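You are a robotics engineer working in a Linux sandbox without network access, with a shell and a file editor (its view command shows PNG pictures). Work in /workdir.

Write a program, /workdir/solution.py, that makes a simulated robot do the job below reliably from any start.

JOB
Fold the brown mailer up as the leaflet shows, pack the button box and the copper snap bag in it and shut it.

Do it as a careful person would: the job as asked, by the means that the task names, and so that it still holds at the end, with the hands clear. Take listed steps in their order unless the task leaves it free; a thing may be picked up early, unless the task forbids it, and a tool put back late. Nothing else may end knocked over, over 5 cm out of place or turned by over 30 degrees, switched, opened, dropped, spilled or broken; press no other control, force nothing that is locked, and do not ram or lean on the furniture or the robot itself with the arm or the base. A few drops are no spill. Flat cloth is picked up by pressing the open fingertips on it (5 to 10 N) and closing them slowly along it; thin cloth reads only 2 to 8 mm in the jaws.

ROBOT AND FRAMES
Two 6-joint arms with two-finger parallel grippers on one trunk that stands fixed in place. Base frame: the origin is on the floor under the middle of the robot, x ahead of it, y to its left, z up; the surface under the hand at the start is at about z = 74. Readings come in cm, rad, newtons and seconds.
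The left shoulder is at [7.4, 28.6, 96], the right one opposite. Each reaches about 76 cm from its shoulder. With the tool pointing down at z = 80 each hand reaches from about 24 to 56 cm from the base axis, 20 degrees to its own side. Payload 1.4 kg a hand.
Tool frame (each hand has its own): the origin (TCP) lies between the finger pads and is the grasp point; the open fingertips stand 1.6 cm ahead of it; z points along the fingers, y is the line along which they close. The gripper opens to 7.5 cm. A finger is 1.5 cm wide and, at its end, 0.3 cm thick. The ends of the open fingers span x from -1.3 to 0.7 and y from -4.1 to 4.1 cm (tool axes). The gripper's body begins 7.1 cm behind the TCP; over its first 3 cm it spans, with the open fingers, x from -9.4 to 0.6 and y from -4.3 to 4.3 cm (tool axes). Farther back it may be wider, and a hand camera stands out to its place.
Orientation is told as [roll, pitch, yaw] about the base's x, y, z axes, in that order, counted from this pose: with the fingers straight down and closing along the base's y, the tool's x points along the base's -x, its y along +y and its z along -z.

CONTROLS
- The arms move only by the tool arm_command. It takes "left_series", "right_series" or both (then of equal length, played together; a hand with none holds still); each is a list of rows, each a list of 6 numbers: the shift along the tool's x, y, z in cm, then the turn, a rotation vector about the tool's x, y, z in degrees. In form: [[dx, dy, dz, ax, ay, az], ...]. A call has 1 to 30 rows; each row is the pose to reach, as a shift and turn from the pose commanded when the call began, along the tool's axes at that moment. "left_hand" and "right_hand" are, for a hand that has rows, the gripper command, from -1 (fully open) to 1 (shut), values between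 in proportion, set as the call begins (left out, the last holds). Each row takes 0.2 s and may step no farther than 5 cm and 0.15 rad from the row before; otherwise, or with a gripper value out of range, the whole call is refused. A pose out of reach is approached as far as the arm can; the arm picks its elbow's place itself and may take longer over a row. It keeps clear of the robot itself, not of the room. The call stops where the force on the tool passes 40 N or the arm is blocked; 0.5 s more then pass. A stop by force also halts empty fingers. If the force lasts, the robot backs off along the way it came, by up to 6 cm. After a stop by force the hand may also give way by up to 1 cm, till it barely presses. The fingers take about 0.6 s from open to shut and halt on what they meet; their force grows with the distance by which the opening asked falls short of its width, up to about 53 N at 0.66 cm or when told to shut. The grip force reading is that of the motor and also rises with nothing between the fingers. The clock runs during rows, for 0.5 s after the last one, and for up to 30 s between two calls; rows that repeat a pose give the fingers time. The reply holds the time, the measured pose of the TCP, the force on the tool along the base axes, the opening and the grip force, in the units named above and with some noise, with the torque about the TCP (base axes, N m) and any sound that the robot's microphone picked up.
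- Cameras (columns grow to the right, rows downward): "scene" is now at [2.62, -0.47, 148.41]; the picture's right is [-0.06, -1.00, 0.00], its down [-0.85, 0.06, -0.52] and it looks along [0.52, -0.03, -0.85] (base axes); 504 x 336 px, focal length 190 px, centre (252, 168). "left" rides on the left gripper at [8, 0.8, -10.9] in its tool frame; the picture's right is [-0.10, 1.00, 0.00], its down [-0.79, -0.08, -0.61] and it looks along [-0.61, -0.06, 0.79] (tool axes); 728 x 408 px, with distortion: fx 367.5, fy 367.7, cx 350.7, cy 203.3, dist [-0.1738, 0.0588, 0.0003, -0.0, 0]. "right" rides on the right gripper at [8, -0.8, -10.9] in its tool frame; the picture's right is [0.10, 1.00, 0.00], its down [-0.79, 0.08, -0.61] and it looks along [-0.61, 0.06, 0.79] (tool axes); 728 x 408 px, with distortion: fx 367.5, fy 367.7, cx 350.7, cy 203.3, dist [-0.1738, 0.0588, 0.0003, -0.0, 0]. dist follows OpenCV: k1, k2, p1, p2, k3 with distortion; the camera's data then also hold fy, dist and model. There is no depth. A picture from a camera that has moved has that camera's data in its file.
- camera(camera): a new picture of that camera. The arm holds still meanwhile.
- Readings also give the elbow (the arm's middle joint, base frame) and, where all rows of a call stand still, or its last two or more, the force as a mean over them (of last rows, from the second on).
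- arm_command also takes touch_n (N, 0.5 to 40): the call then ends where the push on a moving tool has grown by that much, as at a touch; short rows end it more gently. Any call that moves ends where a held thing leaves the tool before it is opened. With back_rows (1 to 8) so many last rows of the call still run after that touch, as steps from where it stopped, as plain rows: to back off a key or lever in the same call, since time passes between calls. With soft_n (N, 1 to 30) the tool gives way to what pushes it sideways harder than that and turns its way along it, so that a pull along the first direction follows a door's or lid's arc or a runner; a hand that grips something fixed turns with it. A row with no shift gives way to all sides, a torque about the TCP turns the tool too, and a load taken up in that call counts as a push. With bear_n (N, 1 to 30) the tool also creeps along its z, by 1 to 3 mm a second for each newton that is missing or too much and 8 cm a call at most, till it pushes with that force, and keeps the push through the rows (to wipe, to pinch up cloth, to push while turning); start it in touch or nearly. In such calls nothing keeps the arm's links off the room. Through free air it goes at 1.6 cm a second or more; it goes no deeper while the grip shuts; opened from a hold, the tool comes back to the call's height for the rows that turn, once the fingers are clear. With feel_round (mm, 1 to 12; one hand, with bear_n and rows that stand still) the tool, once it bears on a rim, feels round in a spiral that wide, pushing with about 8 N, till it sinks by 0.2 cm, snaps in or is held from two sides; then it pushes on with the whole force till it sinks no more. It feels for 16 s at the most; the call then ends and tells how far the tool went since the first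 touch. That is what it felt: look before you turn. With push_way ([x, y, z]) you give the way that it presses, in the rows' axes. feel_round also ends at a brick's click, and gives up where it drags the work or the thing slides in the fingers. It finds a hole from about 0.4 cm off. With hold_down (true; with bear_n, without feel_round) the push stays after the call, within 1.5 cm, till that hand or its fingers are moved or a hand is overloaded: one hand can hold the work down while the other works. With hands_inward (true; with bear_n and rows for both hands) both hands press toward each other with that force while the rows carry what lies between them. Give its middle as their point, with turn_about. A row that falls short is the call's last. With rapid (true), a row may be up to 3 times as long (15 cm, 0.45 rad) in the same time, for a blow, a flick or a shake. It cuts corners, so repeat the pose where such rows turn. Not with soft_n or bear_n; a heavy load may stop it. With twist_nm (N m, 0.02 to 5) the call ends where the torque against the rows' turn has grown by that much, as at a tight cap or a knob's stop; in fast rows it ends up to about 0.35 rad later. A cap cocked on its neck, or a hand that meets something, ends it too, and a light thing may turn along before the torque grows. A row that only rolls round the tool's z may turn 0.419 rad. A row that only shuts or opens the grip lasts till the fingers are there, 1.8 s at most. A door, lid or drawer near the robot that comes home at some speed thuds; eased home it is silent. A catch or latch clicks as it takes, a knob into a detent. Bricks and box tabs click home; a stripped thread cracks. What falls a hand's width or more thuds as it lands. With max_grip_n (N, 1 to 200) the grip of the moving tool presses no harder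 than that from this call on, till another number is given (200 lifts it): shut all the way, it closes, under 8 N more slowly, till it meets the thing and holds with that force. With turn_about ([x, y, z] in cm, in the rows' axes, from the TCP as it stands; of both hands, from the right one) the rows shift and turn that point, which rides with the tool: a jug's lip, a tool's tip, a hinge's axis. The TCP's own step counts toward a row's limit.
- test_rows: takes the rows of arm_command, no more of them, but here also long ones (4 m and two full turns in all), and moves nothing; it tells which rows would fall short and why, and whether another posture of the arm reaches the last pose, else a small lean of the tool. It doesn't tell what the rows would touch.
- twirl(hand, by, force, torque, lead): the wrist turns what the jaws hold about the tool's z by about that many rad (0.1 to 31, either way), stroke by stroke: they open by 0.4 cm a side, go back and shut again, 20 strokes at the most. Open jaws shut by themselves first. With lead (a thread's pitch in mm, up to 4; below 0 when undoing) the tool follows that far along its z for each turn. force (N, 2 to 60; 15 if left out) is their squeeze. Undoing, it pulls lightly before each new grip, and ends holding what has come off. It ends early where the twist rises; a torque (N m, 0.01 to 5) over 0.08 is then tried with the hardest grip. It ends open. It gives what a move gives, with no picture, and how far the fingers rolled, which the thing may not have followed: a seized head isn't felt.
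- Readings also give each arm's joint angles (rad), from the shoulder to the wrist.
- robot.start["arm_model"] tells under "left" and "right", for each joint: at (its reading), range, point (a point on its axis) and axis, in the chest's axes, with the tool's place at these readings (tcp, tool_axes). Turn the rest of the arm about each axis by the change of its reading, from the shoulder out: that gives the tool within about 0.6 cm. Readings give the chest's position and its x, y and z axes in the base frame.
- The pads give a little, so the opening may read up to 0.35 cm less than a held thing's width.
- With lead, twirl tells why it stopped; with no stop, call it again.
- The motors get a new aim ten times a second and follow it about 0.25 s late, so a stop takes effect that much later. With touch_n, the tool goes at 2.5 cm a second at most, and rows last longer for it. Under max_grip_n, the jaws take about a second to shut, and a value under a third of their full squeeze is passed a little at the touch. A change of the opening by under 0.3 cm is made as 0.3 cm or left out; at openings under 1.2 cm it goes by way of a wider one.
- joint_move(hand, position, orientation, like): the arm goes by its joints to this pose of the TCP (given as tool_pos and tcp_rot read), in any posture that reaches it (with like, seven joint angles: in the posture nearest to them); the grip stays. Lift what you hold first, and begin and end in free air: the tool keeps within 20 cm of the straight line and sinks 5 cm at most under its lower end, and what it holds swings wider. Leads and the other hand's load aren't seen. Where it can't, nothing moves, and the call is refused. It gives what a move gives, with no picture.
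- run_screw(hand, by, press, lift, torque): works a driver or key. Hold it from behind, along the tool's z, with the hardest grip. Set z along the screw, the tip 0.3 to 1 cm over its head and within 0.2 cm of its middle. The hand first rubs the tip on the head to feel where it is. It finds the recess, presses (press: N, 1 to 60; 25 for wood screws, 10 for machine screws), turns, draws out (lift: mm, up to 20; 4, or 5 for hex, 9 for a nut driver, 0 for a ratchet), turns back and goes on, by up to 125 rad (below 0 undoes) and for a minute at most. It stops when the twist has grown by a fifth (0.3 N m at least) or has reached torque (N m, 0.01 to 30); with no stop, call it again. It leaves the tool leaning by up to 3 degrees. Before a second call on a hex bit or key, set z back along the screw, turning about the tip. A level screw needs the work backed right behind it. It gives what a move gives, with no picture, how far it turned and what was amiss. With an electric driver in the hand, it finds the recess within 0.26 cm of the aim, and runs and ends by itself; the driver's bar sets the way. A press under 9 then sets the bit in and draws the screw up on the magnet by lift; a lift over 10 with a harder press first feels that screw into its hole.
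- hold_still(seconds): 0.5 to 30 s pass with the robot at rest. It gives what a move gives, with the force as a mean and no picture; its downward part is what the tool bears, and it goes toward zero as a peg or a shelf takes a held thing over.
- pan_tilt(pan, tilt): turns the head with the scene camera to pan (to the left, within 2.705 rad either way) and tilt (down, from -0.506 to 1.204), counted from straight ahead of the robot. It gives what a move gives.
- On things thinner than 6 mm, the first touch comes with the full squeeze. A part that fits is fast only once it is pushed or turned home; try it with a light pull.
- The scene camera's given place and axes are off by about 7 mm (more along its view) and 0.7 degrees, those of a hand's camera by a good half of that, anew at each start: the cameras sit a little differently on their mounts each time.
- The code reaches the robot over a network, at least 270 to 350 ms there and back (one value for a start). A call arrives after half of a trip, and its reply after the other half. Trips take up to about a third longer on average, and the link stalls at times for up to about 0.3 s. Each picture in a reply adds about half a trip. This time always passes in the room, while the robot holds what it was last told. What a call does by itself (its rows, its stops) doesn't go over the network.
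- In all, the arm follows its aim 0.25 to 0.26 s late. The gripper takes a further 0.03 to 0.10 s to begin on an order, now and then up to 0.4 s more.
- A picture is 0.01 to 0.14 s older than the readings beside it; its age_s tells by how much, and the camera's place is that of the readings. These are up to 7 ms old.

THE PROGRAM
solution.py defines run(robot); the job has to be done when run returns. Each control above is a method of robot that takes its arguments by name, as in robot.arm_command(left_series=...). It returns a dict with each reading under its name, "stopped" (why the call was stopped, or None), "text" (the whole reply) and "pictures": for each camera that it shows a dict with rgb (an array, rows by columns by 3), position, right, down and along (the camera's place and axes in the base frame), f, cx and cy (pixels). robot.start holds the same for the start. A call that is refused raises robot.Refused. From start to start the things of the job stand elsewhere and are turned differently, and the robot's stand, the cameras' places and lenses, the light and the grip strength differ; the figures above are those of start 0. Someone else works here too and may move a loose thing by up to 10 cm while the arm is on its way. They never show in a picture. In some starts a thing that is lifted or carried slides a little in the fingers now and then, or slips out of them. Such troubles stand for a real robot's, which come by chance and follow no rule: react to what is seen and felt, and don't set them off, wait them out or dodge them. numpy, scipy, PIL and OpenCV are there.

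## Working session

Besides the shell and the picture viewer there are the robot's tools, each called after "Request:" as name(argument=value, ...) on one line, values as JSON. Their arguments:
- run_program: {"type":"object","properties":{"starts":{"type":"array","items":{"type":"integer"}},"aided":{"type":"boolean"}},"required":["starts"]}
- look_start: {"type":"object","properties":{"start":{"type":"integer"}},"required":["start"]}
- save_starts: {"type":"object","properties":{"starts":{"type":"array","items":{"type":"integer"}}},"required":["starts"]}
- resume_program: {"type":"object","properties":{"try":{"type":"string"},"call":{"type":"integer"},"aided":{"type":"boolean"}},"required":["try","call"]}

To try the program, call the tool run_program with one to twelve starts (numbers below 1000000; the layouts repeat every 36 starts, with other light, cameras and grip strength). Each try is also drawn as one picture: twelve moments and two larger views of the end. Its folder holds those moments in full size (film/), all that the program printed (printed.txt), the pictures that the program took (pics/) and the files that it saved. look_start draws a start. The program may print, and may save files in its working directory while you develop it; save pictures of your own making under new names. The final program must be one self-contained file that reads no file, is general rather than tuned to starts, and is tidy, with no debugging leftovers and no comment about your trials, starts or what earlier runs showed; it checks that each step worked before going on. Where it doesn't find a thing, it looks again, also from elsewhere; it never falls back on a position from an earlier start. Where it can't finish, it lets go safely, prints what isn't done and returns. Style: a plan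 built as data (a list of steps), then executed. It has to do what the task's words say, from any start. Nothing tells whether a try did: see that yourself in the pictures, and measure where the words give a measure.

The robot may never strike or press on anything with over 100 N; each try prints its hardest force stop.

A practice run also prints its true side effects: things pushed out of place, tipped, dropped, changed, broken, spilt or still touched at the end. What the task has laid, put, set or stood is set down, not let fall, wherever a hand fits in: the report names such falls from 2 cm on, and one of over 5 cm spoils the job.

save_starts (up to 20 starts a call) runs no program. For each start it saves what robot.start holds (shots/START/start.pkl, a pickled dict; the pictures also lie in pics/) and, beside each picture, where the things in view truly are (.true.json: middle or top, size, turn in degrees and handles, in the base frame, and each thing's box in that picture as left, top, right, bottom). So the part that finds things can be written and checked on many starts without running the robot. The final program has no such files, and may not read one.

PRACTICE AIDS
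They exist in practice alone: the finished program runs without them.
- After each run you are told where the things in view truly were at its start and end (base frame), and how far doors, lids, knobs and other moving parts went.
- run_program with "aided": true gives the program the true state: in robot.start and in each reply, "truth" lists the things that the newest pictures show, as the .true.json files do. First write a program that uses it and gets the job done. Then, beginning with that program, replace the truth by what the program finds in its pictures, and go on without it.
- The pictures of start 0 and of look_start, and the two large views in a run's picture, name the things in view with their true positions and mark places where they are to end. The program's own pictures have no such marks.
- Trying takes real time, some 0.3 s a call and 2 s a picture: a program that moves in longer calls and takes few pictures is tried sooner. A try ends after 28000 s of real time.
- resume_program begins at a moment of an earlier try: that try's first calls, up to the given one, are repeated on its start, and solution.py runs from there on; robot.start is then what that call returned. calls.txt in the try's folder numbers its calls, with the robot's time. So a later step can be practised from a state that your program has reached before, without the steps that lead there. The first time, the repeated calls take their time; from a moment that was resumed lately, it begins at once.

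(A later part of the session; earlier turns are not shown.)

```bash
cd /workdir; cat src/a_geom.py src/b_arm.py src/c_mailer.py src/d_hands.py
```

```text
"""Fold a roll-end mailer from its flat blank, pack two things in it and shut it.

Lengths are in cm, angles in degrees (joint angles in rad), forces in N.  The mailer's frame has its
origin on the table under the middle of the bottom, u along the front wall and v towards the lid.
The arms are soft, so every move is an Aim: a true tool pose and the wrench to be exerted there.
"""
import contextlib
import itertools
import re
from collections import Counter, namedtuple
from dataclasses import dataclass

import cv2
import numpy as np
from scipy.linalg import block_diag
from scipy.ndimage import distance_transform_edt, gaussian_filter, map_coordinates
from scipy.spatial import cKDTree
from scipy.spatial.transform import Rotation

TABLE = 74.0
HANDS = ('left', 'right')
SIDE = {'left': -1, 'right': 1}
OTHER = {'left': 'right', 'right': 'left'}
X, Y, UP = np.eye(3)


class Trouble(Exception):
    """A move or a check went wrong."""


# ---------------------------------------------------------------------------------------- geometry

def sind(a):
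    return np.sin(np.radians(a))


def cosd(a):
    return np.cos(np.radians(a))


def wrap(a):
    return (a + 180) % 360 - 180


def unit(v):
    return np.asarray(v, float) / np.linalg.norm(v)


def cross(a, b):
    return np.array([a[1] * b[2] - a[2] * b[1], a[2] * b[0] - a[0] * b[2], a[0] * b[1] - a[1] * b[0]])


def polar(a):
    return np.array([cosd(a), sind(a)])


def rot(axis, a):
    x, y, z = unit(axis)
    K = np.array([[0, -z, y], [z, 0, -x], [-y, x, 0]])
    return np.eye(3) + sind(a) * K + (1 - cosd(a)) * K @ K


def pose(point, R=np.eye(3)):
    T = np.eye(4)
    T[:3, :3], T[:3, 3] = R, point
    return T


def on_table(x, y, yaw):
    return pose([x, y, TABLE], rot(UP, yaw))


def about(point, axis, a):
    """Turn by a about a line."""
    R = rot(axis, a)
    return pose(point - R @ point, R)


def inverse(T):
    return pose(-T[:3, :3].T @ T[:3, 3], T[:3, :3].T)


def apply(T, points):
    return np.asarray(points, float) @ T[:3, :3].T + T[:3, 3]


def frame(z, x):
    """Axes with this z and with x as near to the given x as can be."""
    z = unit(z)
    x = unit(x - z * np.dot(x, z))
    return np.column_stack([x, cross(z, x), z])


def twist(v):
    return pose(v[:3], Rotation.from_rotvec(v[3:6], degrees=True).as_matrix())


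def untwist(T):
    return np.r_[T[:3, 3], Rotation.from_matrix(T[:3, :3]).as_rotvec(degrees=True)]


def yaw_of(T):
    return np.degrees(np.arctan2(T[1, 0], T[0, 0]))


def inside(polygon, points):
    a, b = polygon[None], np.roll(polygon, -1, 0)[None]
    x, y = points[:, :1], points[:, 1:2]
    crossing = a[..., 0] + (y - a[..., 1]) * (b[..., 0] - a[..., 0]) / (b[..., 1] - a[..., 1] + 1e-12)
    return (((a[..., 1] > y) != (b[..., 1] > y)) & (x < crossing)).sum(1) % 2 == 1


def gap_between(points, others):
    """The least distance between two clouds of points, as far as 9 cm."""
    return cKDTree(points).query(others, distance_upper_bound=9)[0].min(initial=9)


def grid(*axes):
    return np.stack(np.meshgrid(*axes, indexing='ij'), -1).reshape(-1, len(axes))


# ----------------------------------------------------------------------------------------- the arm

TOOL_DOWN = np.diag([-1., 1., -1.])
UPPER_ARM, FOREARM, ELBOW_BEND, WRIST_LINK = 26.4, 25.224, 0.2402, 7.4
WRIST_TO_TCP = np.array([4.4, 0, 16.63])
FINGERTIP = 1.6
JOINT_RANGE = np.array([[-2.583, 2.583], [-1.536, 2.059], [0.25, 3.054],
                        [-1.536, 1.536], [-1.536, 1.536], [-2.059, 2.059]])
STIFFNESS = np.array([1.3, 1.3, 1.3, 0.19, 0.19, 0.18])     # N m a degree, in the motors' control
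SAG = np.array([0, 0.04, 0.03, 0.7, 0.65, 0])               # degrees a N m, unseen by the readings
PLAY = np.array([0.17, 0.04, 0, 0.02, 0.07, 0.05])          # degrees, unseen by the readings
FRICTION = np.array([0.29, 0.82, 0.55, 0.45, 0.38, 0.47])   # degrees by which a moving joint trails


def arm_base(hand):
    return np.array([6., -30. * SIDE[hand], 96.])


def chain(hand, q):
    """Points on the six joint axes, the axes and the tool's pose."""
    ahead = np.array([np.cos(q[0]), np.sin(q[0]), 0])
    across = np.array([-ahead[1], ahead[0], 0])
    upper, fore, link = (np.sin(a) * ahead + np.cos(a) * UP
                         for a in (q[1], q[1] + q[2] - ELBOW_BEND, q[1] + q[2] + q[3]))
    points = np.cumsum([arm_base(hand), 2 * ahead, UPPER_ARM * upper, FOREARM * fore,
                        WRIST_LINK * link, 0 * UP], axis=0)
    z = link * np.cos(q[4]) + across * np.sin(q[4])
    x0 = cross(across, link)
    x = x0 * np.cos(q[5]) + cross(z, x0) * np.sin(q[5])
    R = np.column_stack([x, cross(z, x), z])
    return points, np.array([UP, across, across, across, -x0, z]), pose(points[4] + R @ WRIST_TO_TCP, R)


def forward(hand, q):
    return chain(hand, q)[2]


def joints_for(hand, T):
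    """Joint angles for a tool pose, and by how many degrees they keep from their limits."""
    x, z = T[:3, 0], T[:3, 2]
    wrist = T[:3, 3] - T[:3, :3] @ WRIST_TO_TCP - arm_base(hand)
    yaw = np.arctan2(wrist[1], wrist[0])
    ahead = np.array([np.cos(yaw), np.sin(yaw), 0])
    across = np.array([-ahead[1], ahead[0], 0])
    link = unit(z - across * (z @ across))
    out, up = (wrist - WRIST_LINK * link) @ ahead - 2, (wrist - WRIST_LINK * link)[2]
    span = np.hypot(out, up)
    bend = np.arccos(np.clip((span**2 - UPPER_ARM**2 - FOREARM**2) / (2 * UPPER_ARM * FOREARM), -1, 1))
    shoulder = np.arctan2(out, up) - np.arctan2(FOREARM * np.sin(bend), UPPER_ARM + FOREARM * np.cos(bend))
    pitch = np.arctan2(link @ ahead, link[2]) % (2 * np.pi) - shoulder - bend - ELBOW_BEND
    x0 = cross(across, link)
    q = np.array([yaw, shoulder, bend + ELBOW_BEND, pitch, np.arcsin(np.clip(z @ across, -1, 1)),
                  np.arctan2(cross(x0, x) @ z, x0 @ x)])
    margin = np.degrees(np.minimum(q - JOINT_RANGE[:, 0], JOINT_RANGE[:, 1] - q)).min()
    return q, min(margin, 8 * (UPPER_ARM + FOREARM - span))


def joint_torques(hand, q, wrench):
    """N m at the joints for a wrench (N, N cm) at the TCP."""
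    points, axes, T = chain(hand, q)
    return (np.cross(axes, T[:3, 3] - points) @ wrench[:3] + axes @ wrench[3:]) / 100


def weight_torques(hand, q):
    points, axes, T = chain(hand, q)
    middles = np.array([points[0], points[1:3].mean(0), points[2:4].mean(0), points[3:5].mean(0),
                        points[4], apply(T, [-3, 0, -10])])
    masses = np.array([0, 1.2, 1.0, 0.4, 0.4, 0.8])
    beyond = np.cumsum(masses[::-1])[::-1, None]
    levers = np.cumsum((masses[:, None] * middles)[::-1], axis=0)[::-1] - beyond * points
    return 0.0981 * (levers[:, 0] * axes[:, 1] - levers[:, 1] * axes[:, 0])


def true_pose(hand, q, way, errors):
    """Where the tool truly is at these readings; errors: six joint offsets and a twist of the stand."""
    bent = q + np.radians(errors[:6] + SAG * weight_torques(hand, q) - PLAY * way)
    return pose([35, 0, TABLE]) @ twist(errors[6:12]) @ pose([-35, 0, -TABLE]) @ forward(hand, bent)


def joint_path(hand, start, end, step):
    a, b = joints_for(hand, start)[0], joints_for(hand, end)[0]
    count = int(np.abs(b - a).max() / step) + 1
    return [forward(hand, a + (b - a) * k / count) for k in range(1, count)] + [end]


def rod(a, b, radius, rings):
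    a, b = np.asarray(a, float), np.asarray(b, float)
    R = frame(b - a, np.eye(3)[np.abs(b - a).argmin()])
    ring = radius * polar(np.arange(0, 360, 36)).T @ R[:, :2].T
    return np.vstack([a + (b - a) * t + ring for t in np.linspace(0, 1, rings)])


FINGER = np.array([(x, y, FINGERTIP - d) for d in np.linspace(0, 8.1, 8)
                   for x in np.linspace(0.7, -0.65 - 0.87 * d, 2 + int(d / 1.5))
                   for y in (0, np.interp(d, [0, 4.5, 7.5], [0.3, 1.2, 2.5]))])
RAIL = grid(np.linspace(-9.4, 0.6, 6), np.linspace(-4.3, 4.3, 5), [-7.1, -9.3])
GRIPPER_MOTOR = rod([-4.4, 0, -10], [-4.4, 0, -19.5], 3, 5)
CAMERA_ARM = np.vstack([rod([-1, 0, -12.6], [7, 0, -12.4], 0.7, 4), rod([8, 0, -11], [9.4, 0, -12.9], 1.8, 2)])
TOOL_CORNERS = np.array([(x, s * y, z) for s in (1, -1) for x, y, z in
                         ((0, 4, 1.6), (0.7, 6.2, -6), (-7.5, 6.2, -6), (-9.4, 4.3, -8), (10.5, 2.6, -11.5))])


def arm_parts(hand, T, gap):
    """Points on the skin of an arm: one array for each convex part, the two fingers first."""
    points, axes, _ = chain(hand, joints_for(hand, T)[0])
    tool = [(FINGER + [0, gap / 2, 0]) * [1, s, 1] for s in (1, -1)]
    tool += [RAIL, GRIPPER_MOTOR, CAMERA_ARM - [0, 0.8 * SIDE[hand], 0]]
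    return [apply(T, part) for part in tool] + [
        rod(points[4] + 4 * axes[4], points[4] + 9.5 * axes[4], 3, 3),
        rod(points[3] - 3.5 * axes[3], points[3] + 3.5 * axes[3], 3.2, 3),
        rod(points[3], points[2], 3.5, 8), rod(points[2], points[1], 4.5, 4)]


def arm_points(hand, T, gap):
    return np.vstack(arm_parts(hand, T, gap))


def reach_margin(hand, T):
    """How far, in degrees or the like, a pose keeps from the joints' limits and from the trunk."""
    corners, wrist = apply(T, TOOL_CORNERS), apply(T, -WRIST_TO_TCP)
    trunk = min(np.maximum(corners[:, 0] - 16.7, corners[:, 2] - 87).min(), wrist[0] - 21)
    return min(joints_for(hand, T)[1], 5 * trunk)


class Aim:
    """A true tool pose, and the wrench (N, N cm about the TCP) that the tool is to exert there."""
    __array_ufunc__ = None

    def __init__(self, T, wrench=np.zeros(6)):
        self.T, self.wrench = T, wrench

    def __rmatmul__(self, M):
        return Aim(M @ self.T, (self.wrench.reshape(2, 3) @ M[:3, :3].T).ravel())

    def back(self, distance):
        """The same pose drawn back along the fingers, in free air."""
        return Aim(self.T @ pose([0, 0, -distance]))

    def up(self, height):
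        return Aim(pose(height * UP) @ self.T)

    def steps_to(self, end, shift, turn):
        move = untwist(inverse(self.T) @ end.T)
        length = np.linalg.norm(move[:3]) + np.linalg.norm(end.wrench[:3] - self.wrench[:3]) / 4
        return max(1, int(np.ceil(max(length / shift, np.linalg.norm(move[3:]) / turn) - 1e-6)))

    def towards(self, end, count):
        move = untwist(inverse(self.T) @ end.T)
        return [Aim(self.T @ twist(move * k), self.wrench * (1 - k) + end.wrench * k)
                for k in np.arange(1, count + 1) / count]


def in_step(starts, paths, shift, turn):
    """Short steps along the hands' paths, as many for one hand as for the other."""
    steps = {hand: [starts[hand]] for hand in paths}
    for k in range(max(map(len, paths.values()))):
        ends = {hand: path[min(k, len(path) - 1)] for hand, path in paths.items()}
        count = max(steps[hand][-1].steps_to(end, shift, turn) for hand, end in ends.items())
        for hand, end in ends.items():
            steps[hand] += steps[hand][-1].towards(end, count)
    return {hand: path[1:] for hand, path in steps.items()}


def tip_aim(point, z, x, offset=0., force=(0, 0, 0)):
    """Aim that brings the fingertip which lies at offset along the tool's y to a point."""
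    R = frame(z, x)
    lever = R @ [0, offset, FINGERTIP]
    return Aim(pose(point - lever, R), np.r_[force, cross(lever, force)])


def tip_on(point, z, x, force=(0, 0, 0)):
    """Aim that sets the lowest corner of the shut fingers on a level surface."""
    R = frame(z, x)
    return tip_aim(point + UP * (0.65 * abs(R[2, 0]) + 0.17 * abs(R[2, 1])), z, x, 0, force)


def sighting(hand, target, lean, pitch, roll, distance, ray=(-0.445, 0)):
    """Aim from which a hand's camera sees a point along a ray: by default just past the fingertips."""
    R = rot(X, SIDE[hand] * lean) @ rot(Y, -pitch) @ TOOL_DOWN @ rot(UP, SIDE[hand] * roll)
    return Aim(pose(target - R @ (distance * unit([ray[0], SIDE[hand] * ray[1], 1]) + [8, 0, -10.9]), R))


PARKED = {hand: Aim(pose([27, -38 * s, 97], rot(UP, -20 * s) @ rot(Y, -20) @ TOOL_DOWN))
          for hand, s in SIDE.items()}
RAISED = {hand: Aim(pose([30, -58 * s, 112], rot(UP, -50 * s) @ rot(Y, -50) @ TOOL_DOWN)) for hand, s in SIDE.items()}


# -------------------------------------------------------------------------------------- the mailer

CARD = 0.3
HALF_LENGTH, HALF_WIDTH = 8.83, 5.17
FRONT_EDGE, LID_CREASE, TUCK_CREASE, TUCK_EDGE = 11.21, 11.27, 21.2, 26.75
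EAR_CREASE, WING_CREASE = 8.47, 7.73
LID_HINGE = np.array([0, 5.2, 6.25])
LID_DEPTH = TUCK_CREASE - LID_CREASE


def arc(u, v, radius, start, end):
    return [tuple([u, v] + radius * polar(a)) for a in np.linspace(start, end, 5)]


def make_panels():
    """Name: parent, a point on the crease, the way across the crease, outline on the flat blank."""
    panels = {
        'bottom': (None, (0, 0), (0, 1), [(-8.83, -5.17), (8.83, -5.17), (8.83, 5.17), (-8.83, 5.17)]),
        'front': ('bottom', (0, -5.17), (0, -1), [(-8.5, -5.17), (-8.5, -11.21), *arc(0, -11.21, 1.12, 180, 0),
                                                  (8.5, -11.21), (8.5, -5.17)]),
        'back': ('bottom', (0, 5.17), (0, 1), [(-8.5, 5.17), (8.5, 5.17), (8.5, 11.3), (-8.5, 11.3)]),
        'lid': ('back', (0, 11.27), (0, 1), [(-7.73, 11.27), (7.73, 11.27), (7.73, 21.2), (-7.73, 21.2)]),
        'tuck': ('lid', (0, 21.2), (0, 1), [(7.29, 21.2), *arc(5.09, 24.55, 2.2, 0, 90),
                                            *arc(-5.09, 24.55, 2.2, 90, 180), (-7.29, 21.2)])}
    paired = {
        'outer': ('bottom', [(8.83, -5.33), (14.93, -5.33), (14.93, 5.33), (8.83, 5.33)]),
        'top': ('outer', [(14.93, -5.33), (15.6, -5.33), (15.6, 5.33), (14.93, 5.33)]),
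        'inner': ('top', [(15.6, -4.94), (21.59, -4.65), (21.59, 4.65), (15.6, 4.94)]),
        'back ear': ('back', [(8.47, 5.6), (12.9, 5.6), (13.25, 5.95), (13.25, 9.6), (10.7, 11.02), (8.47, 11.19)]),
        'front ear': ('front', [(8.47, -11.09), (10.7, -10.94), (13.23, -9.5), (13.23, -5.92), (12.9, -5.57),
                                (8.47, -5.57)]),
        'wing': ('lid', [(7.73, 11.6), (8.7, 11.8), (9.6, 12.15), (10.5, 12.8), (11.3, 13.6), (12.2, 14.77),
                         (12.95, 16.0), (12.95, 18.97), (7.73, 20.83)])}
    for hand, s in SIDE.items():
        for name, (parent, outline) in paired.items():
            parent = f'{hand} {parent}' if parent in paired else parent
            panels[f'{hand} {name}'] = (parent, (s * outline[0][0], 0), (s, 0), [(s * u, v) for u, v in outline][::s])
    return panels


PANELS = make_panels()
NAMES = list(PANELS)
PARENT = [-1] + [NAMES.index(PANELS[name][0]) for name in NAMES[1:]]
CARRIES = np.linalg.inv(np.eye(len(NAMES)) - np.equal.outer(range(len(NAMES)), PARENT)) > 0.5
CREASE_POINT = np.array([[*p[1], 0.] for p in PANELS.values()])
CREASE_AXIS = np.array([[p[2][1], -p[2][0], 0.] for p in PANELS.values()])
OUTLINES = [np.array(p[3]) for p in PANELS.values()]


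def panel_frames(folds):
    """Frames that take points of the flat blank to the folded mailer; folds: name -> angle."""
    frames = [pose([0, 0, CARD / 2])]
    for i in range(1, len(NAMES)):
        frames.append(frames[PARENT[i]] @ about(CREASE_POINT[i], CREASE_AXIS[i], folds.get(NAMES[i], 0)))
    return np.array(frames)


def place_points(frames, owners, points):
    return np.einsum('nij,nj->ni', frames[owners, :3, :3], points) + frames[owners, :3, 3]


def make_skin():
    points = grid(np.arange(-21.5, 22, 0.6), np.arange(-11.1, 27, 0.6), [0.])
    found = [np.flatnonzero(inside(outline, points)) for outline in OUTLINES]
    return np.repeat(np.arange(len(NAMES)), [len(k) for k in found]), points[np.concatenate(found)]


SKIN_OWNER, SKIN = make_skin()


def mailer_points(M, folds):
    return apply(M, place_points(panel_frames(folds), SKIN_OWNER, SKIN))


# --------------------------------------------------------------------------------------- the hands

class Hands:
    """Leads the two tools along Aims, given what is known of the errors in their readings."""

    def __init__(self, robot):
        self.robot, self.reply, self.clicks, self.adrift = robot, robot.start, 0, set()
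        self.errors = {hand: np.zeros(12) for hand in HANDS}
        self.way = {hand: np.zeros(6) for hand in HANDS}
        self.command = {hand: self.read(hand) for hand in HANDS}
        self.goal = {hand: Aim(self.true(hand)) for hand in HANDS}

    def call(self, control, **arguments):
        try:
            reply = getattr(self.robot, control)(**arguments)
        except self.robot.Refused as refusal:
            raise Trouble(f'{control} was refused: {refusal}')
        if 'left_tool_pos' in reply:
            self.reply = reply
        self.clicks += 'click' in reply['text']
        return reply

    def wait(self, seconds):
        self.call('hold_still', seconds=seconds)

    def gap(self, hand):
        return self.reply[f'{hand}_finger_gap']

    def read(self, hand):
        R = Rotation.from_euler('xyz', self.reply[f'{hand}_tcp_rot']).as_matrix() @ TOOL_DOWN
        return pose(self.reply[f'{hand}_tool_pos'], R)

    def true(self, hand):
        q = joints_for(hand, self.read(hand))[0]
        lag = np.degrees(joints_for(hand, self.command[hand])[0] - q)
        load = STIFFNESS * (lag - np.clip(lag, -FRICTION, FRICTION))
        return true_pose(hand, q - np.radians(SAG * load), self.way[hand], self.errors[hand])

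    def joints(self, hand, aim):
        """Joint angles to ask for, so that the tool comes to the aim and exerts its wrench."""
        T = aim.T
        for _ in range(3):
            T = T @ inverse(true_pose(hand, joints_for(hand, T)[0], 0, self.errors[hand])) @ aim.T
        q = joints_for(hand, T)[0]
        return q + np.radians((1 / STIFFNESS + SAG) * joint_torques(hand, q, aim.wrench))

    def swing_to(self, hand, T):
        """Go by the robot's own joint move, which needs no knowledge of the last command."""
        turn = Rotation.from_matrix(T[:3, :3] @ TOOL_DOWN).as_euler('xyz')
        self.call('joint_move', hand=hand, position=T[:3, 3].tolist(), orientation=turn.tolist())
        self.command[hand] = T
        self.goal[hand] = Aim(self.true(hand))
        self.adrift.discard(hand)

    def move(self, paths, gaps=None, shift=1.5, turn=5.7, **options):
        """Go through the Aims of one hand or both; False if a held thing left the tool on the way."""
        commands = {}
        for hand, aims in in_step(self.goal, paths, shift, turn).items():
            last, commands[hand] = self.joints(hand, self.goal[hand]), []
            for aim in aims:
                q = self.joints(hand, aim)
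                self.way[hand], last = np.clip(self.way[hand] + np.degrees(q - last) / 0.15, -1, 1), q
                q = np.clip(q + np.radians((FRICTION + PLAY) * self.way[hand]), *(JOINT_RANGE + [0.01, -0.01]).T)
                commands[hand].append(Aim(forward(hand, q)))
            self.goal[hand] = aims[-1]
        options.update({f'{hand}_hand': float(np.clip(1 - gap / 3.75, -1, 1)) for hand, gap in (gaps or {}).items()})
        stop = self.play(commands, options)
        if stop:
            self.goal = {hand: Aim(self.true(hand)) for hand in HANDS}
        if stop and 'held thing' not in stop:
            raise Trouble(stop)
        return not stop

    def play(self, rows, options):
        """Send commanded poses, and go on after a jolt or two; gives the reason if it had to stop."""
        jolts = 0
        while any(rows.values()):
            rows = in_step({hand: Aim(T) for hand, T in self.command.items()}, rows, 4.9, 8.5)
            series = {f'{hand}_series': [untwist(inverse(self.command[hand]) @ row.T).tolist() for row in path[:30]]
                      for hand, path in rows.items()}
            reply = self.call('arm_command', **series, **options)
            stop = reply['stopped']
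            self.adrift |= {hand for hand in rows if f'{hand} hand out of reach' in reply['text']}
            if not stop:
                self.command.update({hand: path[:30][-1].T for hand, path in rows.items()})
                rows = {hand: path[30:] for hand, path in rows.items()}
                if max(map(float, re.findall(r'short by ([\d.]+) cm', reply['text'])), default=0) > 2.5:
                    self.command.update({hand: self.read(hand) for hand in self.adrift})
                    return 'a pose was out of reach'
                continue
            row, jolts = re.search(r'row (\d+)', stop), jolts + 1
            rows = {hand: rows[hand][int(row[1]) - 1:] if row and hand in rows else [Aim(T)]
                    for hand, T in self.command.items()}
            self.command = {hand: self.read(hand) for hand in HANDS}
            if jolts > 2 or not row or 'force' not in stop:
                return stop
            back = in_step({hand: Aim(T) for hand, T in self.command.items()},
                           {hand: path[:1] for hand, path in rows.items()}, 1.2, 3)
            rows = {hand: back[hand] + path[1:] for hand, path in rows.items()}
```

```bash
cd /workdir; cat src/e_vision.py src/f_items.py
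```

```text
# ---------------------------------------------------------------------------------------- pictures

def make_marks():
    """Points along the panels' edges and round the two slots: owner, point, way out of the card."""
    slots = [np.array([(8 * s, -1.1), (8 * s, 1.1), (8.41 * s, 1.1), (8.41 * s, -1.1)][::s]) for s in (1, -1)]
    owners, points, outward = [], [], []
    for owner, loop in [*enumerate(OUTLINES), *((0, slot) for slot in slots)]:
        for a, b in zip(loop, np.roll(loop, -1, 0)):
            count = max(1, round(np.linalg.norm(b - a) / 0.5))
            owners += [owner] * count
            points += [[*(a + (b - a) * (k + 0.5) / count), 0] for k in range(count)]
            outward += [cross([*unit(b - a), 0], UP)] * count
    return np.array(owners), np.array(points), np.array(outward)


MARK_OWNER, MARKS, MARK_OUT = make_marks()
CORNER_OWNER = np.repeat(np.arange(len(NAMES)), [len(outline) for outline in OUTLINES])
CORNERS = np.pad(np.vstack(OUTLINES), [(0, 0), (0, 1)])
MARK_IN_SLOT = (MARK_OWNER == 0) & (np.abs(MARKS[:, :2]) < [8.6, 2]).all(1)


def first_panel(frames, eye, points):
    """The panel that the ray to each point meets first (-1: none), and at what share of the way."""
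    found, share = np.full(len(points), -1), np.full(len(points), np.inf)
    for i, F in enumerate(frames):
        start, rays = (eye - F[:3, 3]) @ F[:3, :3], (points - eye) @ F[:3, :3]
        t = (np.sign(start[2]) * CARD / 2 - start[2]) / (rays[:, 2] + 1e-12)
        hits = start[:2] + t[:, None] * rays[:, :2]
        k = np.flatnonzero((t > 0) & (t < share) & (hits > OUTLINES[i].min(0)).all(1)
                           & (hits < OUTLINES[i].max(0)).all(1))
        k = k[inside(OUTLINES[i], hits[k])]
        found[k], share[k] = i, t[k]
    return found, share


def camera_pose(picture):
    return pose(picture['position'], frame(picture['along'], np.asarray(picture['right'])))


class Sheet:
    """A level grid over the table, on which pictures are laid out as if seen from above."""

    def __init__(self, middle, half, scale, height=0.):
        self.corner, self.scale, self.z = np.asarray(middle[:2]) - half, scale, TABLE + height
        self.shape = tuple((2 * scale * np.broadcast_to(half, 2)).astype(int) + 1)
        self.points = self.at(grid(*map(np.arange, self.shape)))

    def at(self, cells):
        return np.c_[self.corner + np.atleast_2d(cells) / self.scale, np.full(len(np.atleast_2d(cells)), self.z)]


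class View:
    """A picture.  Hue, the log of green over red, is low on the table, higher on card, highest on grey.

    Of the two tones, which shade hardly changes, one is higher on wood than on card, the other on grey.
    """

    def __init__(self, camera, picture):
        self.camera, self.given = camera, camera_pose(picture)
        self.focal = np.array([picture['f'], picture.get('fy', picture['f'])])
        self.centre, self.distortion = np.array([picture['cx'], picture['cy']]), picture.get('dist', (0, 0))
        rgb = picture['rgb'].astype(np.float32) + 5
        red, green, blue = np.moveaxis(rgb, 2, 0)
        red[:] = np.where(red > 254, np.maximum(red, green * (green / blue)**0.65), red)    # mend burnt-out red
        rgb = gaussian_filter(rgb, (0.7, 0.7, 0))
        soft = np.log(gaussian_filter(rgb, (0.8, 0.8, 0)))
        self.light, self.hue, self.blue = np.log(rgb[..., 1]), soft[..., 1] - soft[..., 0], soft[..., 2] - soft[..., 0]
        self.free = np.pad(np.ones(np.array(self.hue.shape) - 4, np.float32), 2)
        self.tones = np.stack([self.blue - 3.2 * self.hue + 0.09 * soft[..., 1], self.hue - 0.06 * soft[..., 1]])
        self.C, self.table_hue, self.card = self.given, None, None

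    def project(self, points):
        seen = (points - self.C[:3, 3]) @ self.C[:3, :3]
        flat = seen[:, :2] / np.maximum(seen[:, 2:], 0.01)
        flat /= np.maximum(1, np.linalg.norm(flat, axis=1, keepdims=True) / 2)
        r2 = (flat**2).sum(1, keepdims=True)
        return flat * (1 + self.distortion[0] * r2 + self.distortion[1] * r2**2) * self.focal + self.centre

    @staticmethod
    def sample(image, pixels):
        return map_coordinates(image, [pixels[..., 1], pixels[..., 0]], order=1)

    def hide(self, parts, rim):
        """Leave out what these convex parts cover, and a rim of so many pixels."""
        for part in parts:
            part = part[(part - self.C[:3, 3]) @ self.C[:3, 2] > 2]
            if len(part) > 2:
                hull = cv2.convexHull(self.project(part).astype(np.int32))
                cv2.fillConvexPoly(self.free, hull, 0)
                cv2.polylines(self.free, [hull], True, 0, 2 * rim + 1)

    def lay(self, sheet, *images):
        pixels = self.project(sheet.points)
        return [self.sample(image, pixels).reshape(sheet.shape) for image in images]

    def learn_colours(self, middle):
        """Split the brown round a point into table and card; gives the table's hue and the card's tones."""
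        hue, blue, free, *tones = self.lay(Sheet(middle, 30, 2), self.hue, self.blue, self.free, *self.tones)
        brown = (free > 0.5) & (blue < -0.25) & (hue > -0.55) & (hue < -0.06)
        if brown.sum() < 200:
            raise Trouble('the table is not in view')
        table, card = np.percentile(hue[brown], [10, 90])
        for _ in range(4):
            table, card = (np.median(hue[brown & (s * (hue - (table + card) / 2) >= 0)]) for s in (-1, 1))
        return table, np.array([np.median(tone[brown & (np.abs(hue - card) < 0.02)]) for tone in tones])

    def use_colours(self, table_hue, card_tones):
        """Mark the card with 1, other things with -1 and the arms with 0.

        Upright card in the shade is lit by the table and takes its tone, but it is much darker.
        """
        wood, grey = self.tones - card_tones[:, None, None]
        table = (wood > 0.15) & (grey < 0) & (self.free > 0.5)
        dark = np.median(self.light[table] if table.any() else 0) - 0.55 - gaussian_filter(self.light, 0.8)
        self.table_hue = table_hue
        likeness = np.minimum(np.maximum(0.12 - np.abs(wood), dark / 3), 0.07 - grey)
        self.card = np.clip(likeness / 0.04, -1, 1) * self.free

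    def cover(self, frames):
        """By how many square cm the card within the mailer's outline outweighs other things."""
        corners = (self.project(place_points(frames, CORNER_OWNER, CORNERS)) * 16).astype(np.int32)
        mask = np.zeros(self.card.shape, np.uint8)
        for i in range(len(NAMES)):
            cv2.fillPoly(mask, [corners[CORNER_OWNER == i]], 1, shift=4)
        scale = np.linalg.norm(frames[0, :3, 3] - self.C[:3, 3]) / self.focal[0]
        return cv2.mean(self.card, mask)[0] * cv2.countNonZero(mask) * scale**2

    def seek(self, M, reach, turns, pull=0.):
        """The pose near M at which the flat blank's outline covers most card."""
        small, large = Sheet(M[:3, 3], 30, 2), Sheet(M[:3, 3], 30 + reach, 2)
        card, shifts = self.lay(large, self.card)[0], Sheet([0, 0], reach, 2).points * [1, 1, 0]
        options = []
        for turn in turns:
            turned, shape = M @ pose(0 * UP, rot(UP, turn)), np.zeros(small.shape, np.float32)
            corners = (apply(turned, CORNERS)[:, :2] - small.corner)[:, ::-1] * small.scale * 16
            for i in range(len(NAMES)):
                cv2.fillPoly(shape, [corners[CORNER_OWNER == i].astype(np.int32)], 1, shift=4)
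            scores = cv2.matchTemplate(card, shape, cv2.TM_CCORR).ravel() - pull * ((shifts**2).sum(1) + turn**2 / 9)
            options.append((scores.max(), pose(shifts[scores.argmax()]) @ turned))
        return max(options, key=lambda option: option[0])[1]

    def edges(self, frames, among=slice(None)):
        """The marks that should show: owner, point, pixel, normal in the picture, whether card is behind."""
        eye = self.C[:3, 3]
        facing = np.einsum('ij,ij->i', frames[:, :3, 2], eye - frames[:, :3, 3])
        k = np.arange(len(MARKS))[among]
        local = MARKS[k] + np.outer(np.sign(facing[MARK_OWNER[k]]), UP) * CARD / 2
        points = place_points(frames, MARK_OWNER[k], local)
        pixels = self.project(points)
        ok = (self.sample(self.free, pixels) > 0.5) & (
            np.abs(facing[MARK_OWNER[k]]) > 0.17 * np.linalg.norm(points - eye, axis=1))
        k, local, points, pixels = k[ok], local[ok], points[ok], pixels[ok]
        owners = MARK_OWNER[k]
        out, up = np.einsum('nij,nj->ni', frames[owners, :3, :3], MARK_OUT[k]), frames[owners, :3, 2]
        along = self.project(points + 0.05 * np.cross(up, out)) - pixels
        normals = along[:, ::-1] * [1, -1] / np.linalg.norm(along, axis=1, keepdims=True)
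        spread = ((self.project(points + 0.05 * out) - pixels) * normals).sum(1, keepdims=True) / 0.05
        normals *= np.sign(spread)
        aside = out * np.clip(2.5 / np.abs(spread), 0.2, 2)
        front = first_panel(frames, eye, points - aside)[0]
        behind, share = first_panel(frames, eye, points + aside)
        alike = np.abs(np.einsum('ij,ij->i', up, frames[behind, :3, 2])) > 0.9
        ok = (front == owners) & (first_panel(frames, eye, points - 0.1 * out)[0] == owners) & np.where(
            MARK_IN_SLOT[k], np.abs(spread[:, 0]) > 7, (behind < 0) | ((share > 0.97) & ~alike))
        return owners[ok], local[ok], pixels[ok], normals[ok], ((behind >= 0) & ~MARK_IN_SLOT[k])[ok]

    def contrast(self, pixels, normals, on_card):
        """How much like an edge of the card the picture is at these pixels."""
        step = self.sample(self.light, pixels - normals) - self.sample(self.light, pixels + normals)
        inner, outer = (self.sample(self.card, pixels + k * normals) for k in (-2.5, 2.5))
        tint = np.abs(self.sample(self.tones[0], pixels - normals) - self.sample(self.tones[0], pixels + normals))
        ok = (inner > -0.5) & (on_card | (outer < inner - 0.3))
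        return ok * (self.sample(self.free, pixels) > 0.5) * (np.abs(step) + np.where(on_card, 0, tint))

    def match(self, frames, reach):
        """Marks with an edge within reach (cm): owner, point, pixel of the edge, normal, reach in pixels."""
        owners, local, pixels, normals, on_card = self.edges(frames)
        distance = np.linalg.norm(place_points(frames, owners, local) - self.C[:3, 3], axis=1)
        span = np.maximum(reach * self.focal[0] / distance, 2)
        ticks = np.linspace(-1, 1, 2 * int(span.max(initial=2) * 1.5) + 1)
        offsets = span[:, None] * ticks
        contrast = self.contrast(pixels[:, None] + offsets[..., None] * normals[:, None], normals[:, None],
                                 on_card[:, None])
        before, here, after = contrast[:, :-2], contrast[:, 1:-1], contrast[:, 2:]
        worth = np.minimum(here, 0.2) * (here >= before) * (here >= after) * (1 - ticks[1:-1]**2 / 2)
        k = np.arange(len(owners)), worth.argmax(1)
        between = (before[k] - after[k]) / (before[k] - 2 * here[k] + after[k] - 1e-9) / 2
        offset = offsets[:, 1:-1][k] + np.clip(between, -0.5, 0.5) * span * (ticks[1] - ticks[0])
        ok = worth[k] > 0.03
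        self.found, self.expected = ok.sum(), len(ok)
        return owners[ok], local[ok], (pixels + offset[:, None] * normals)[ok], normals[ok], span[ok]


# -------------------------------------------------------------------------- the state of the world

ERRORS = {'left': slice(0, 18), 'right': slice(18, 36), 'scene': slice(36, 42)}
STAND, FOLDS, KNOWN = slice(42, 45), slice(45, 61), 61
FOLD = dict(zip(NAMES[1:], range(FOLDS.start, FOLDS.stop)))
ROLLED = 75     # a side wall springs back from this angle unless it has clicked home
LOCKED = {hand: [FOLD[name] for name in FOLD if name in ('front', 'back') or hand in name and 'wing' not in name]
          for hand in HANDS}
MADE_OUT = 0.6      # the share of the mailer's edges that a fit has to find
ARM_SPREAD = [1, 1, 1, 2, 2, 2, 0.8, 0.5, 0.4, 0.4, 0.8, 0.6, 0.25, 0.25, 0.6, 0.2, 0.2, 0.2]
SCENE_SPREAD = [0.7, 0.7, 1.2, 0.7, 0.7, 0.7]
JITTER = np.array([0.06, 0.06, 0.06, 0.12, 0.12, 0.12])

Fit = namedtuple('Fit', 'worth share state')


def state_frames(state):
    return on_table(*state[STAND]) @ panel_frames(dict(zip(NAMES[1:], state[FOLDS])))


def altered(state, i, value):
    return np.where(np.arange(KNOWN) == i, value, state)


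class Eyes:
    """Fits the mailer's pose and folds, and the errors of the arms and cameras, to pictures."""

    def __init__(self, hands):
        pictures = hands.robot.start['pictures']
        self.hands = hands
        self.mounts = {hand: inverse(hands.read(hand)) @ camera_pose(pictures[hand]) for hand in HANDS}
        self.forget()

    def forget(self):
        self.state, self.colours = np.zeros(KNOWN), {}
        self.spread = np.diag(np.square(2 * ARM_SPREAD + SCENE_SPREAD + [1] * 19))

    def place(self, view, errors):
        if view.camera == 'scene':
            return view.given @ twist(errors)
        mount = self.mounts[view.camera]
        q = joints_for(view.camera, view.given @ inverse(mount))[0]
        return true_pose(view.camera, q, view.way, errors) @ mount @ twist(errors[12:])

    def take(self, camera):
        view = View(camera, self.hands.call('camera', camera=camera)['pictures'][camera])
        view.way, view.C = self.hands.way.get(camera), None
        view.C = self.place(view, self.state[ERRORS[camera]])
        for hand in HANDS:
            parts = arm_parts(hand, self.hands.true(hand), self.hands.gap(hand))
            view.hide(parts[:3] if hand == camera else parts, 3 if camera == 'scene' else 12)
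        if camera in self.colours:
            view.use_colours(*self.colours[camera])
        return view

    def misfit(self, view, state, jitter, matches):
        """Distances of the marks from their edges, and their derivatives by the state and by the jitter."""
        owners, local, pixels, normals, _ = matches
        errors, frames = state[ERRORS[view.camera]], state_frames(state)
        C = self.place(view, errors)
        view.C = C @ twist(jitter)
        points = place_points(frames, owners, local)
        here = view.project(points)
        slope = np.column_stack([((view.project(points + 1e-3 * e) - here) * normals).sum(1) / 1e-3
                                 for e in (X, Y, UP)])
        turning = lambda centre: np.radians(np.cross(points - centre, slope))
        by_jitter = -np.c_[slope @ C[:3, :3], turning(C[:3, 3]) @ C[:3, :3]]
        by_state = np.zeros((len(points), KNOWN))
        by_state[:, ERRORS[view.camera]] = by_jitter @ np.column_stack(
            [untwist(inverse(C) @ self.place(view, errors + 1e-3 * e)) / 1e-3 for e in np.eye(len(errors))])
        by_state[:, STAND] = np.c_[slope[:, :2], turning(frames[0, :3, 3])[:, 2]]
        for i, F in enumerate(frames[1:], 1):
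            by_state[:, FOLDS.start + i - 1] = CARRIES[i, owners] * (
                turning(apply(F, CREASE_POINT[i])) @ F[:3, :3] @ CREASE_AXIS[i])
        return ((here - pixels) * normals).sum(1), by_state, by_jitter

    def fit(self, views, state, spread, reaches, hints=()):
        """The likeliest state, with its spread; hints are first matches for each view."""
        mean = np.r_[state, np.zeros(6 * len(views))]
        known = block_diag(np.linalg.inv(spread), *[np.diag(JITTER**-2)] * len(views))
        x, jitters = mean.copy(), [slice(KNOWN + 6 * k, KNOWN + 6 * k + 6) for k in range(len(views))]
        for reach in [None] * bool(hints) + list(reaches):
            matches = [view.match(state_frames(x), reach) for view in views] if reach else hints
            for _ in range(2):
                curve, slope = known.copy(), known @ (x - mean)
                for view, jitter, match in zip(views, jitters, matches):
                    J = np.zeros((len(match[0]), len(x)))
                    distance, J[:, :KNOWN], J[:, jitter] = self.misfit(view, x, x[jitter], match)
                    weight = 1 / (1 + (3 * distance / match[-1])**2) / 1.5**2
                    curve += J.T @ (weight[:, None] * J)
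                    slope += J.T @ (weight * distance)
                x = x - np.linalg.solve(curve, slope)
            for view, jitter in zip(views, jitters):
                view.C = self.place(view, x[ERRORS[view.camera]]) @ twist(x[jitter])
        return x[:KNOWN], np.linalg.inv(curve)[:KNOWN, :KNOWN]

    def find_blank(self, view):
        """Begin with the flat blank, wherever it lies in the head's view; False if it is not made out."""
        view.use_colours(*view.learn_colours([45, 0]))
        M = view.seek(on_table(45, 0, 0), 30, range(0, 360, 6))
        self.state[STAND] = *M[:2, 3], yaw_of(M)
        self.spread[STAND, STAND], self.spread[FOLDS, FOLDS] = np.diag([9, 9, 36]), 0.01 * np.eye(len(NAMES) - 1)
        return self.calibrate(view)

    def calibrate(self, view):
        """Learn from one view of the flat blank; False if its edges were not made out."""
        M = on_table(*self.state[STAND])
        colours = self.colours.get(view.camera) or view.learn_colours(apply(M, [0, 6, 0]))
        view.use_colours(*colours)
        seeming = view.seek(M, 9, range(-12, 13, 2), pull=1)
        owners, local, pixels, normals, _ = view.edges(seeming @ panel_frames({}))
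        hint = owners, local, pixels, normals, np.full(len(owners), 200)
        state, spread = self.fit([view], self.state, self.spread, (1.6, 1, 0.6, 0.35, 0.2), [hint])
        if view.found < max(50, 0.55 * view.expected):
            return False
        self.state, self.spread = state, spread
        self.colours[view.camera] = colours
        for hand in HANDS:
            self.hands.errors[hand] = state[ERRORS[hand]]
            self.hands.goal[hand] = Aim(self.hands.true(hand))
        return True

    @staticmethod
    def search(views, guess, reach, turn):
        """The guess, moved to where the mailer's points fall on most card in all views."""
        points = place_points(panel_frames(dict(zip(NAMES[1:], guess[FOLDS]))), SKIN_OWNER[::17], SKIN[::17])
        shifts = grid(*[np.arange(-reach, reach + 1, 1.5)] * 2, [0])
        options = []
        for stand in guess[STAND] + np.outer(range(-turn, turn + 1, 6), UP):
            cloud = (apply(on_table(*stand), points) + shifts[:, None]).reshape(-1, 3)
            scores = sum(view.sample(view.card, view.project(cloud)).reshape(len(shifts), -1).mean(1) for view in views)
            options.append((scores.max(), *(stand + shifts[scores.argmax()])))
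        return np.r_[guess[:STAND.start], max(options)[1:], guess[FOLDS]]

    @staticmethod
    def climb(views, guess, ranges):
        """From a guess, the pose and folds at which the mailer's outline covers most card in all views."""
        def worth(state):
            frames = state_frames(state)
            return sum(view.cover(frames) for view in views) - 0.15 * np.abs(state - guess)[FOLDS].sum()

        state = guess
        for size in (1, 0.4):
            scans = [(i, state[i] + size * step * np.arange(-2, 3))
                     for i, step in enumerate((0.5, 0.5, 1.5), STAND.start)]
            scans += [(i, np.arange(*span, 8) if size == 1 else np.clip(state[i] + np.arange(-9, 10, 3), *span))
                      for i, span in ranges.items()]
            for i, values in scans:
                state = max([state] + [altered(state, i, value) for value in values], key=worth)
        return state

    @staticmethod
    def scan(views, state, ranges):
        """The state with each of these folds at the angle at which most edges are found."""
        def worth(state):
            frames = state_frames(state)
            return sum(len(view.match(frames, 0.5)[0]) - 0.7 * view.expected for view in views)

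        for i, span in ranges.items():
            state = max([state] + [altered(state, i, value) for value in np.arange(*span, 10)], key=worth)
        return state

    def refine(self, views, state, loose, credit=0):
        """Fit pose and folds to the edges; gives the fit's worth, its share of edges found, and the state."""
        doubts, state = np.where(np.isin(range(KNOWN), list(loose)), 5, 2.), state.copy()
        for hand in HANDS:
            doubts[FOLD[f'{hand} top']] = 0.01
            if state[FOLD[f'{hand} outer']] > ROLLED:
                state[LOCKED[hand]], doubts[LOCKED[hand]] = 89.5, 0.01
        spread = block_diag(self.spread[:STAND.start, :STAND.start], np.diag(doubts[STAND.start:]**2))
        cameras = [view.C for view in views]
        fitted = self.fit(views, state, spread, (1, 0.6, 0.35, 0.25))[0]
        cover = sum(view.cover(state_frames(fitted)) for view in views)
        found, expected = np.sum([(view.found, view.expected) for view in views], axis=0)
        for view, C in zip(views, cameras):
            view.C = C
        state[STAND.start:], share = fitted[STAND.start:], found / max(expected, 1)
        return Fit(credit + share * (cover + found - 0.7 * expected), share, state)

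    def track(self, views, changes):
        """Follow the mailer, given the angles that some folds should have now; False if it is not made out."""
        hoped, ranges = self.state.copy(), {}
        for name, angle in changes.items():
            i, least = FOLD[name], -58 if 'ear' in name else -10
            hoped[i], ranges[i] = angle, (least, max(angle, self.state[i]) + 25)
        guesses = [hoped, self.state][:1 + bool(changes)]
        fits = [self.refine(views, hoped, ranges, credit=30)]      # the likeliest case
        best = lambda: max(fits, key=lambda fit: fit.worth)
        for reach, turn, loose in ((10.5, 24, ranges), (21, 180, dict.fromkeys(FOLD.values(), (-10, 130)))):
            starts = guesses + [self.search(views, guess, reach, turn) for guess in guesses]
            fits += [self.refine(views, self.climb(views, start, loose), loose) for start in starts]
            fits.append(self.refine(views, self.scan(views, best().state, ranges), loose))
            if best().share > MADE_OUT:
                self.state = best().state
                return True
        return False


# ------------------------------------------------------------------------------ the things to pack

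def box_looks(x, y, top, body):
    """A white label with a blue stripe and a yellow disc: each feature's weight and contrast with the table."""
    stripe, disc = top * (y > 0.65), np.hypot(x + 2.3, y + 0.75) < 1.05
    return {'hue': (0.34, 0.3 * body), 'haze': (0.33, 0.3 * body - 0.55 * disc),
            'light': (0.33, 0.7 * top - 0.6 * stripe)}


def bag_looks(x, y, top, body):
    """Clear film round a heap of glinting snaps, with an empty header."""
    snaps, header = (top + body) / 2 * (x < 2.2), top * (x >= 2.2)
    return {'copper': (0.6, 0.16 * snaps + 0.04 * header), 'film': (0.22, 0.08 * header - 0.1 * snaps),
            'grain': (0.18, 0.11 * snaps)}


def pinched_bag_looks(x, y, top, body):
    """The bag keeps a waist where the jaws have held it."""
    waist = np.abs(y) < 0.9 + 0.4 * np.abs(x + 0.3)
    return bag_looks(x, y, top * waist, body * waist)


@dataclass(eq=False)
class Item:
    """A thing to pack.  Its frame T lies on the surface under its middle, x along its long side."""
    name: str
    hand: str
    size: tuple
    core: float         # x of the middle of its solid part
    gaps: tuple         # the least and the most opening while it is held
    berth: float        # its u in the box
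    looks: tuple        # models of it in a picture; all but the first count only once it has been gripped
    level: float        # the height of what shows of it
    likeness: float     # the least score at which it counts as found
    T = in_hand = None
    gripped = moved = packed = False

    def points(self, T):
        return apply(T, grid(np.linspace(-0.5, 0.5, 7), np.linspace(-0.5, 0.5, 5), [1]) * self.size)

    def seek(self, view, middle, half, scale):
        """The pose at which the picture is most like the item, and how much so (up to 1)."""
        sheet, cells = Sheet(middle, np.add(half, 6), scale, self.level), Sheet([0, 0], 6, scale)
        blur = lambda image, cm: gaussian_filter(np.float32(image), cm * scale)
        light, hue, blue, free = (blur(image, 0.15) for image in
                                  view.lay(sheet, view.light, view.hue, view.blue, view.free))
        if free.max() < 0.9:
            return None, 0.
        free, grain = free > 0.9, blur((light - blur(light, 0.5))**2, 0.3)**0.5
        contrast = lambda image, *limits: np.clip(image - np.median(image[free]), *limits or (-9, 9)) * free
        seen = {'light': contrast(light), 'hue': contrast(hue), 'haze': contrast(blue - hue),
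                'grain': contrast(grain, 0, 0.15), 'copper': contrast(blue - 2 * hue, -0.03, 0.4),
                'film': contrast(hue, -0.3, 0.15)}
        ray = view.C[:3, 3] - sheet.points.mean(0)

        def match(yaw, form):
            x, y, _ = (cells.points @ rot(UP, yaw)).T.reshape(3, *cells.shape)
            covers = lambda at, rim=0: np.float32(np.maximum(np.abs(x - at[0]) - self.size[0] / 2,
                                                             np.abs(y - at[1]) - self.size[1] / 2) < rim)
            top, foot, near = covers((0, 0)), covers(ray @ rot(UP, yaw) * self.level / ray[2]), covers((0, 0), 1.4)
            mean = lambda image, weights: cv2.matchTemplate(image, weights, cv2.TM_CCORR) / near.sum()
            scores = 0
            for name, (weight, model) in self.looks[form](x, y, top, np.maximum(top, foot)).items():
                model = blur(model, 0.15 + 0.3 / scale)
                model = near * (model - model[near > 0].mean())
                variance = mean(seen[name]**2, near) - mean(seen[name], near)**2
                scores += 2 * weight * mean(seen[name], model) / (variance + model[near > 0].var())
            cell = np.unravel_index(scores.argmax(), scores.shape)
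            doubt = 0 if self.T is None else 0.04 * sind(yaw - yaw_of(self.T))**2
            return scores.max() - doubt, yaw, form, *sheet.at(np.add(cell, 6 * scale))[0, :2]

        forms = range(len(self.looks) if self.gripped else 1)
        _, yaw, form, _, _ = max(match(yaw, form) for yaw in range(0, 360, 15) for form in forms)
        score, yaw, _, x, y = max(match(yaw + turn, form) for turn in range(-10, 11, 2))
        return on_table(x, y, yaw), score

    def find(self, view):
        T, score = self.seek(view, [48, 0], [30, 62], 2)
        self.T = T if score > self.likeness else None
        return self.T is not None

    def lies_in(self, M, views):
        """Whether it hides the card of its own half of the bottom."""
        sheet = Sheet(apply(M, [self.berth + 0.7, 0.45, 0]), 1.8, 3, 1.5)
        card, seen = np.sum([view.lay(sheet, view.card, view.free) for view in views], axis=(0, 2, 3))
        return card < 0.55 * seen


def make_items():
    return [Item('button box', 'right', (7.5, 4.5, 1.8), 0, (3.4, 5.2), 2.3, (box_looks,), 1.8, 0.66),
            Item('copper snap bag', 'left', (8.8, 5.1, 1.7), -1.1, (0.17, 2.), -3.5, (bag_looks, pinched_bag_looks),
                 1.2, 0.63)]
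```

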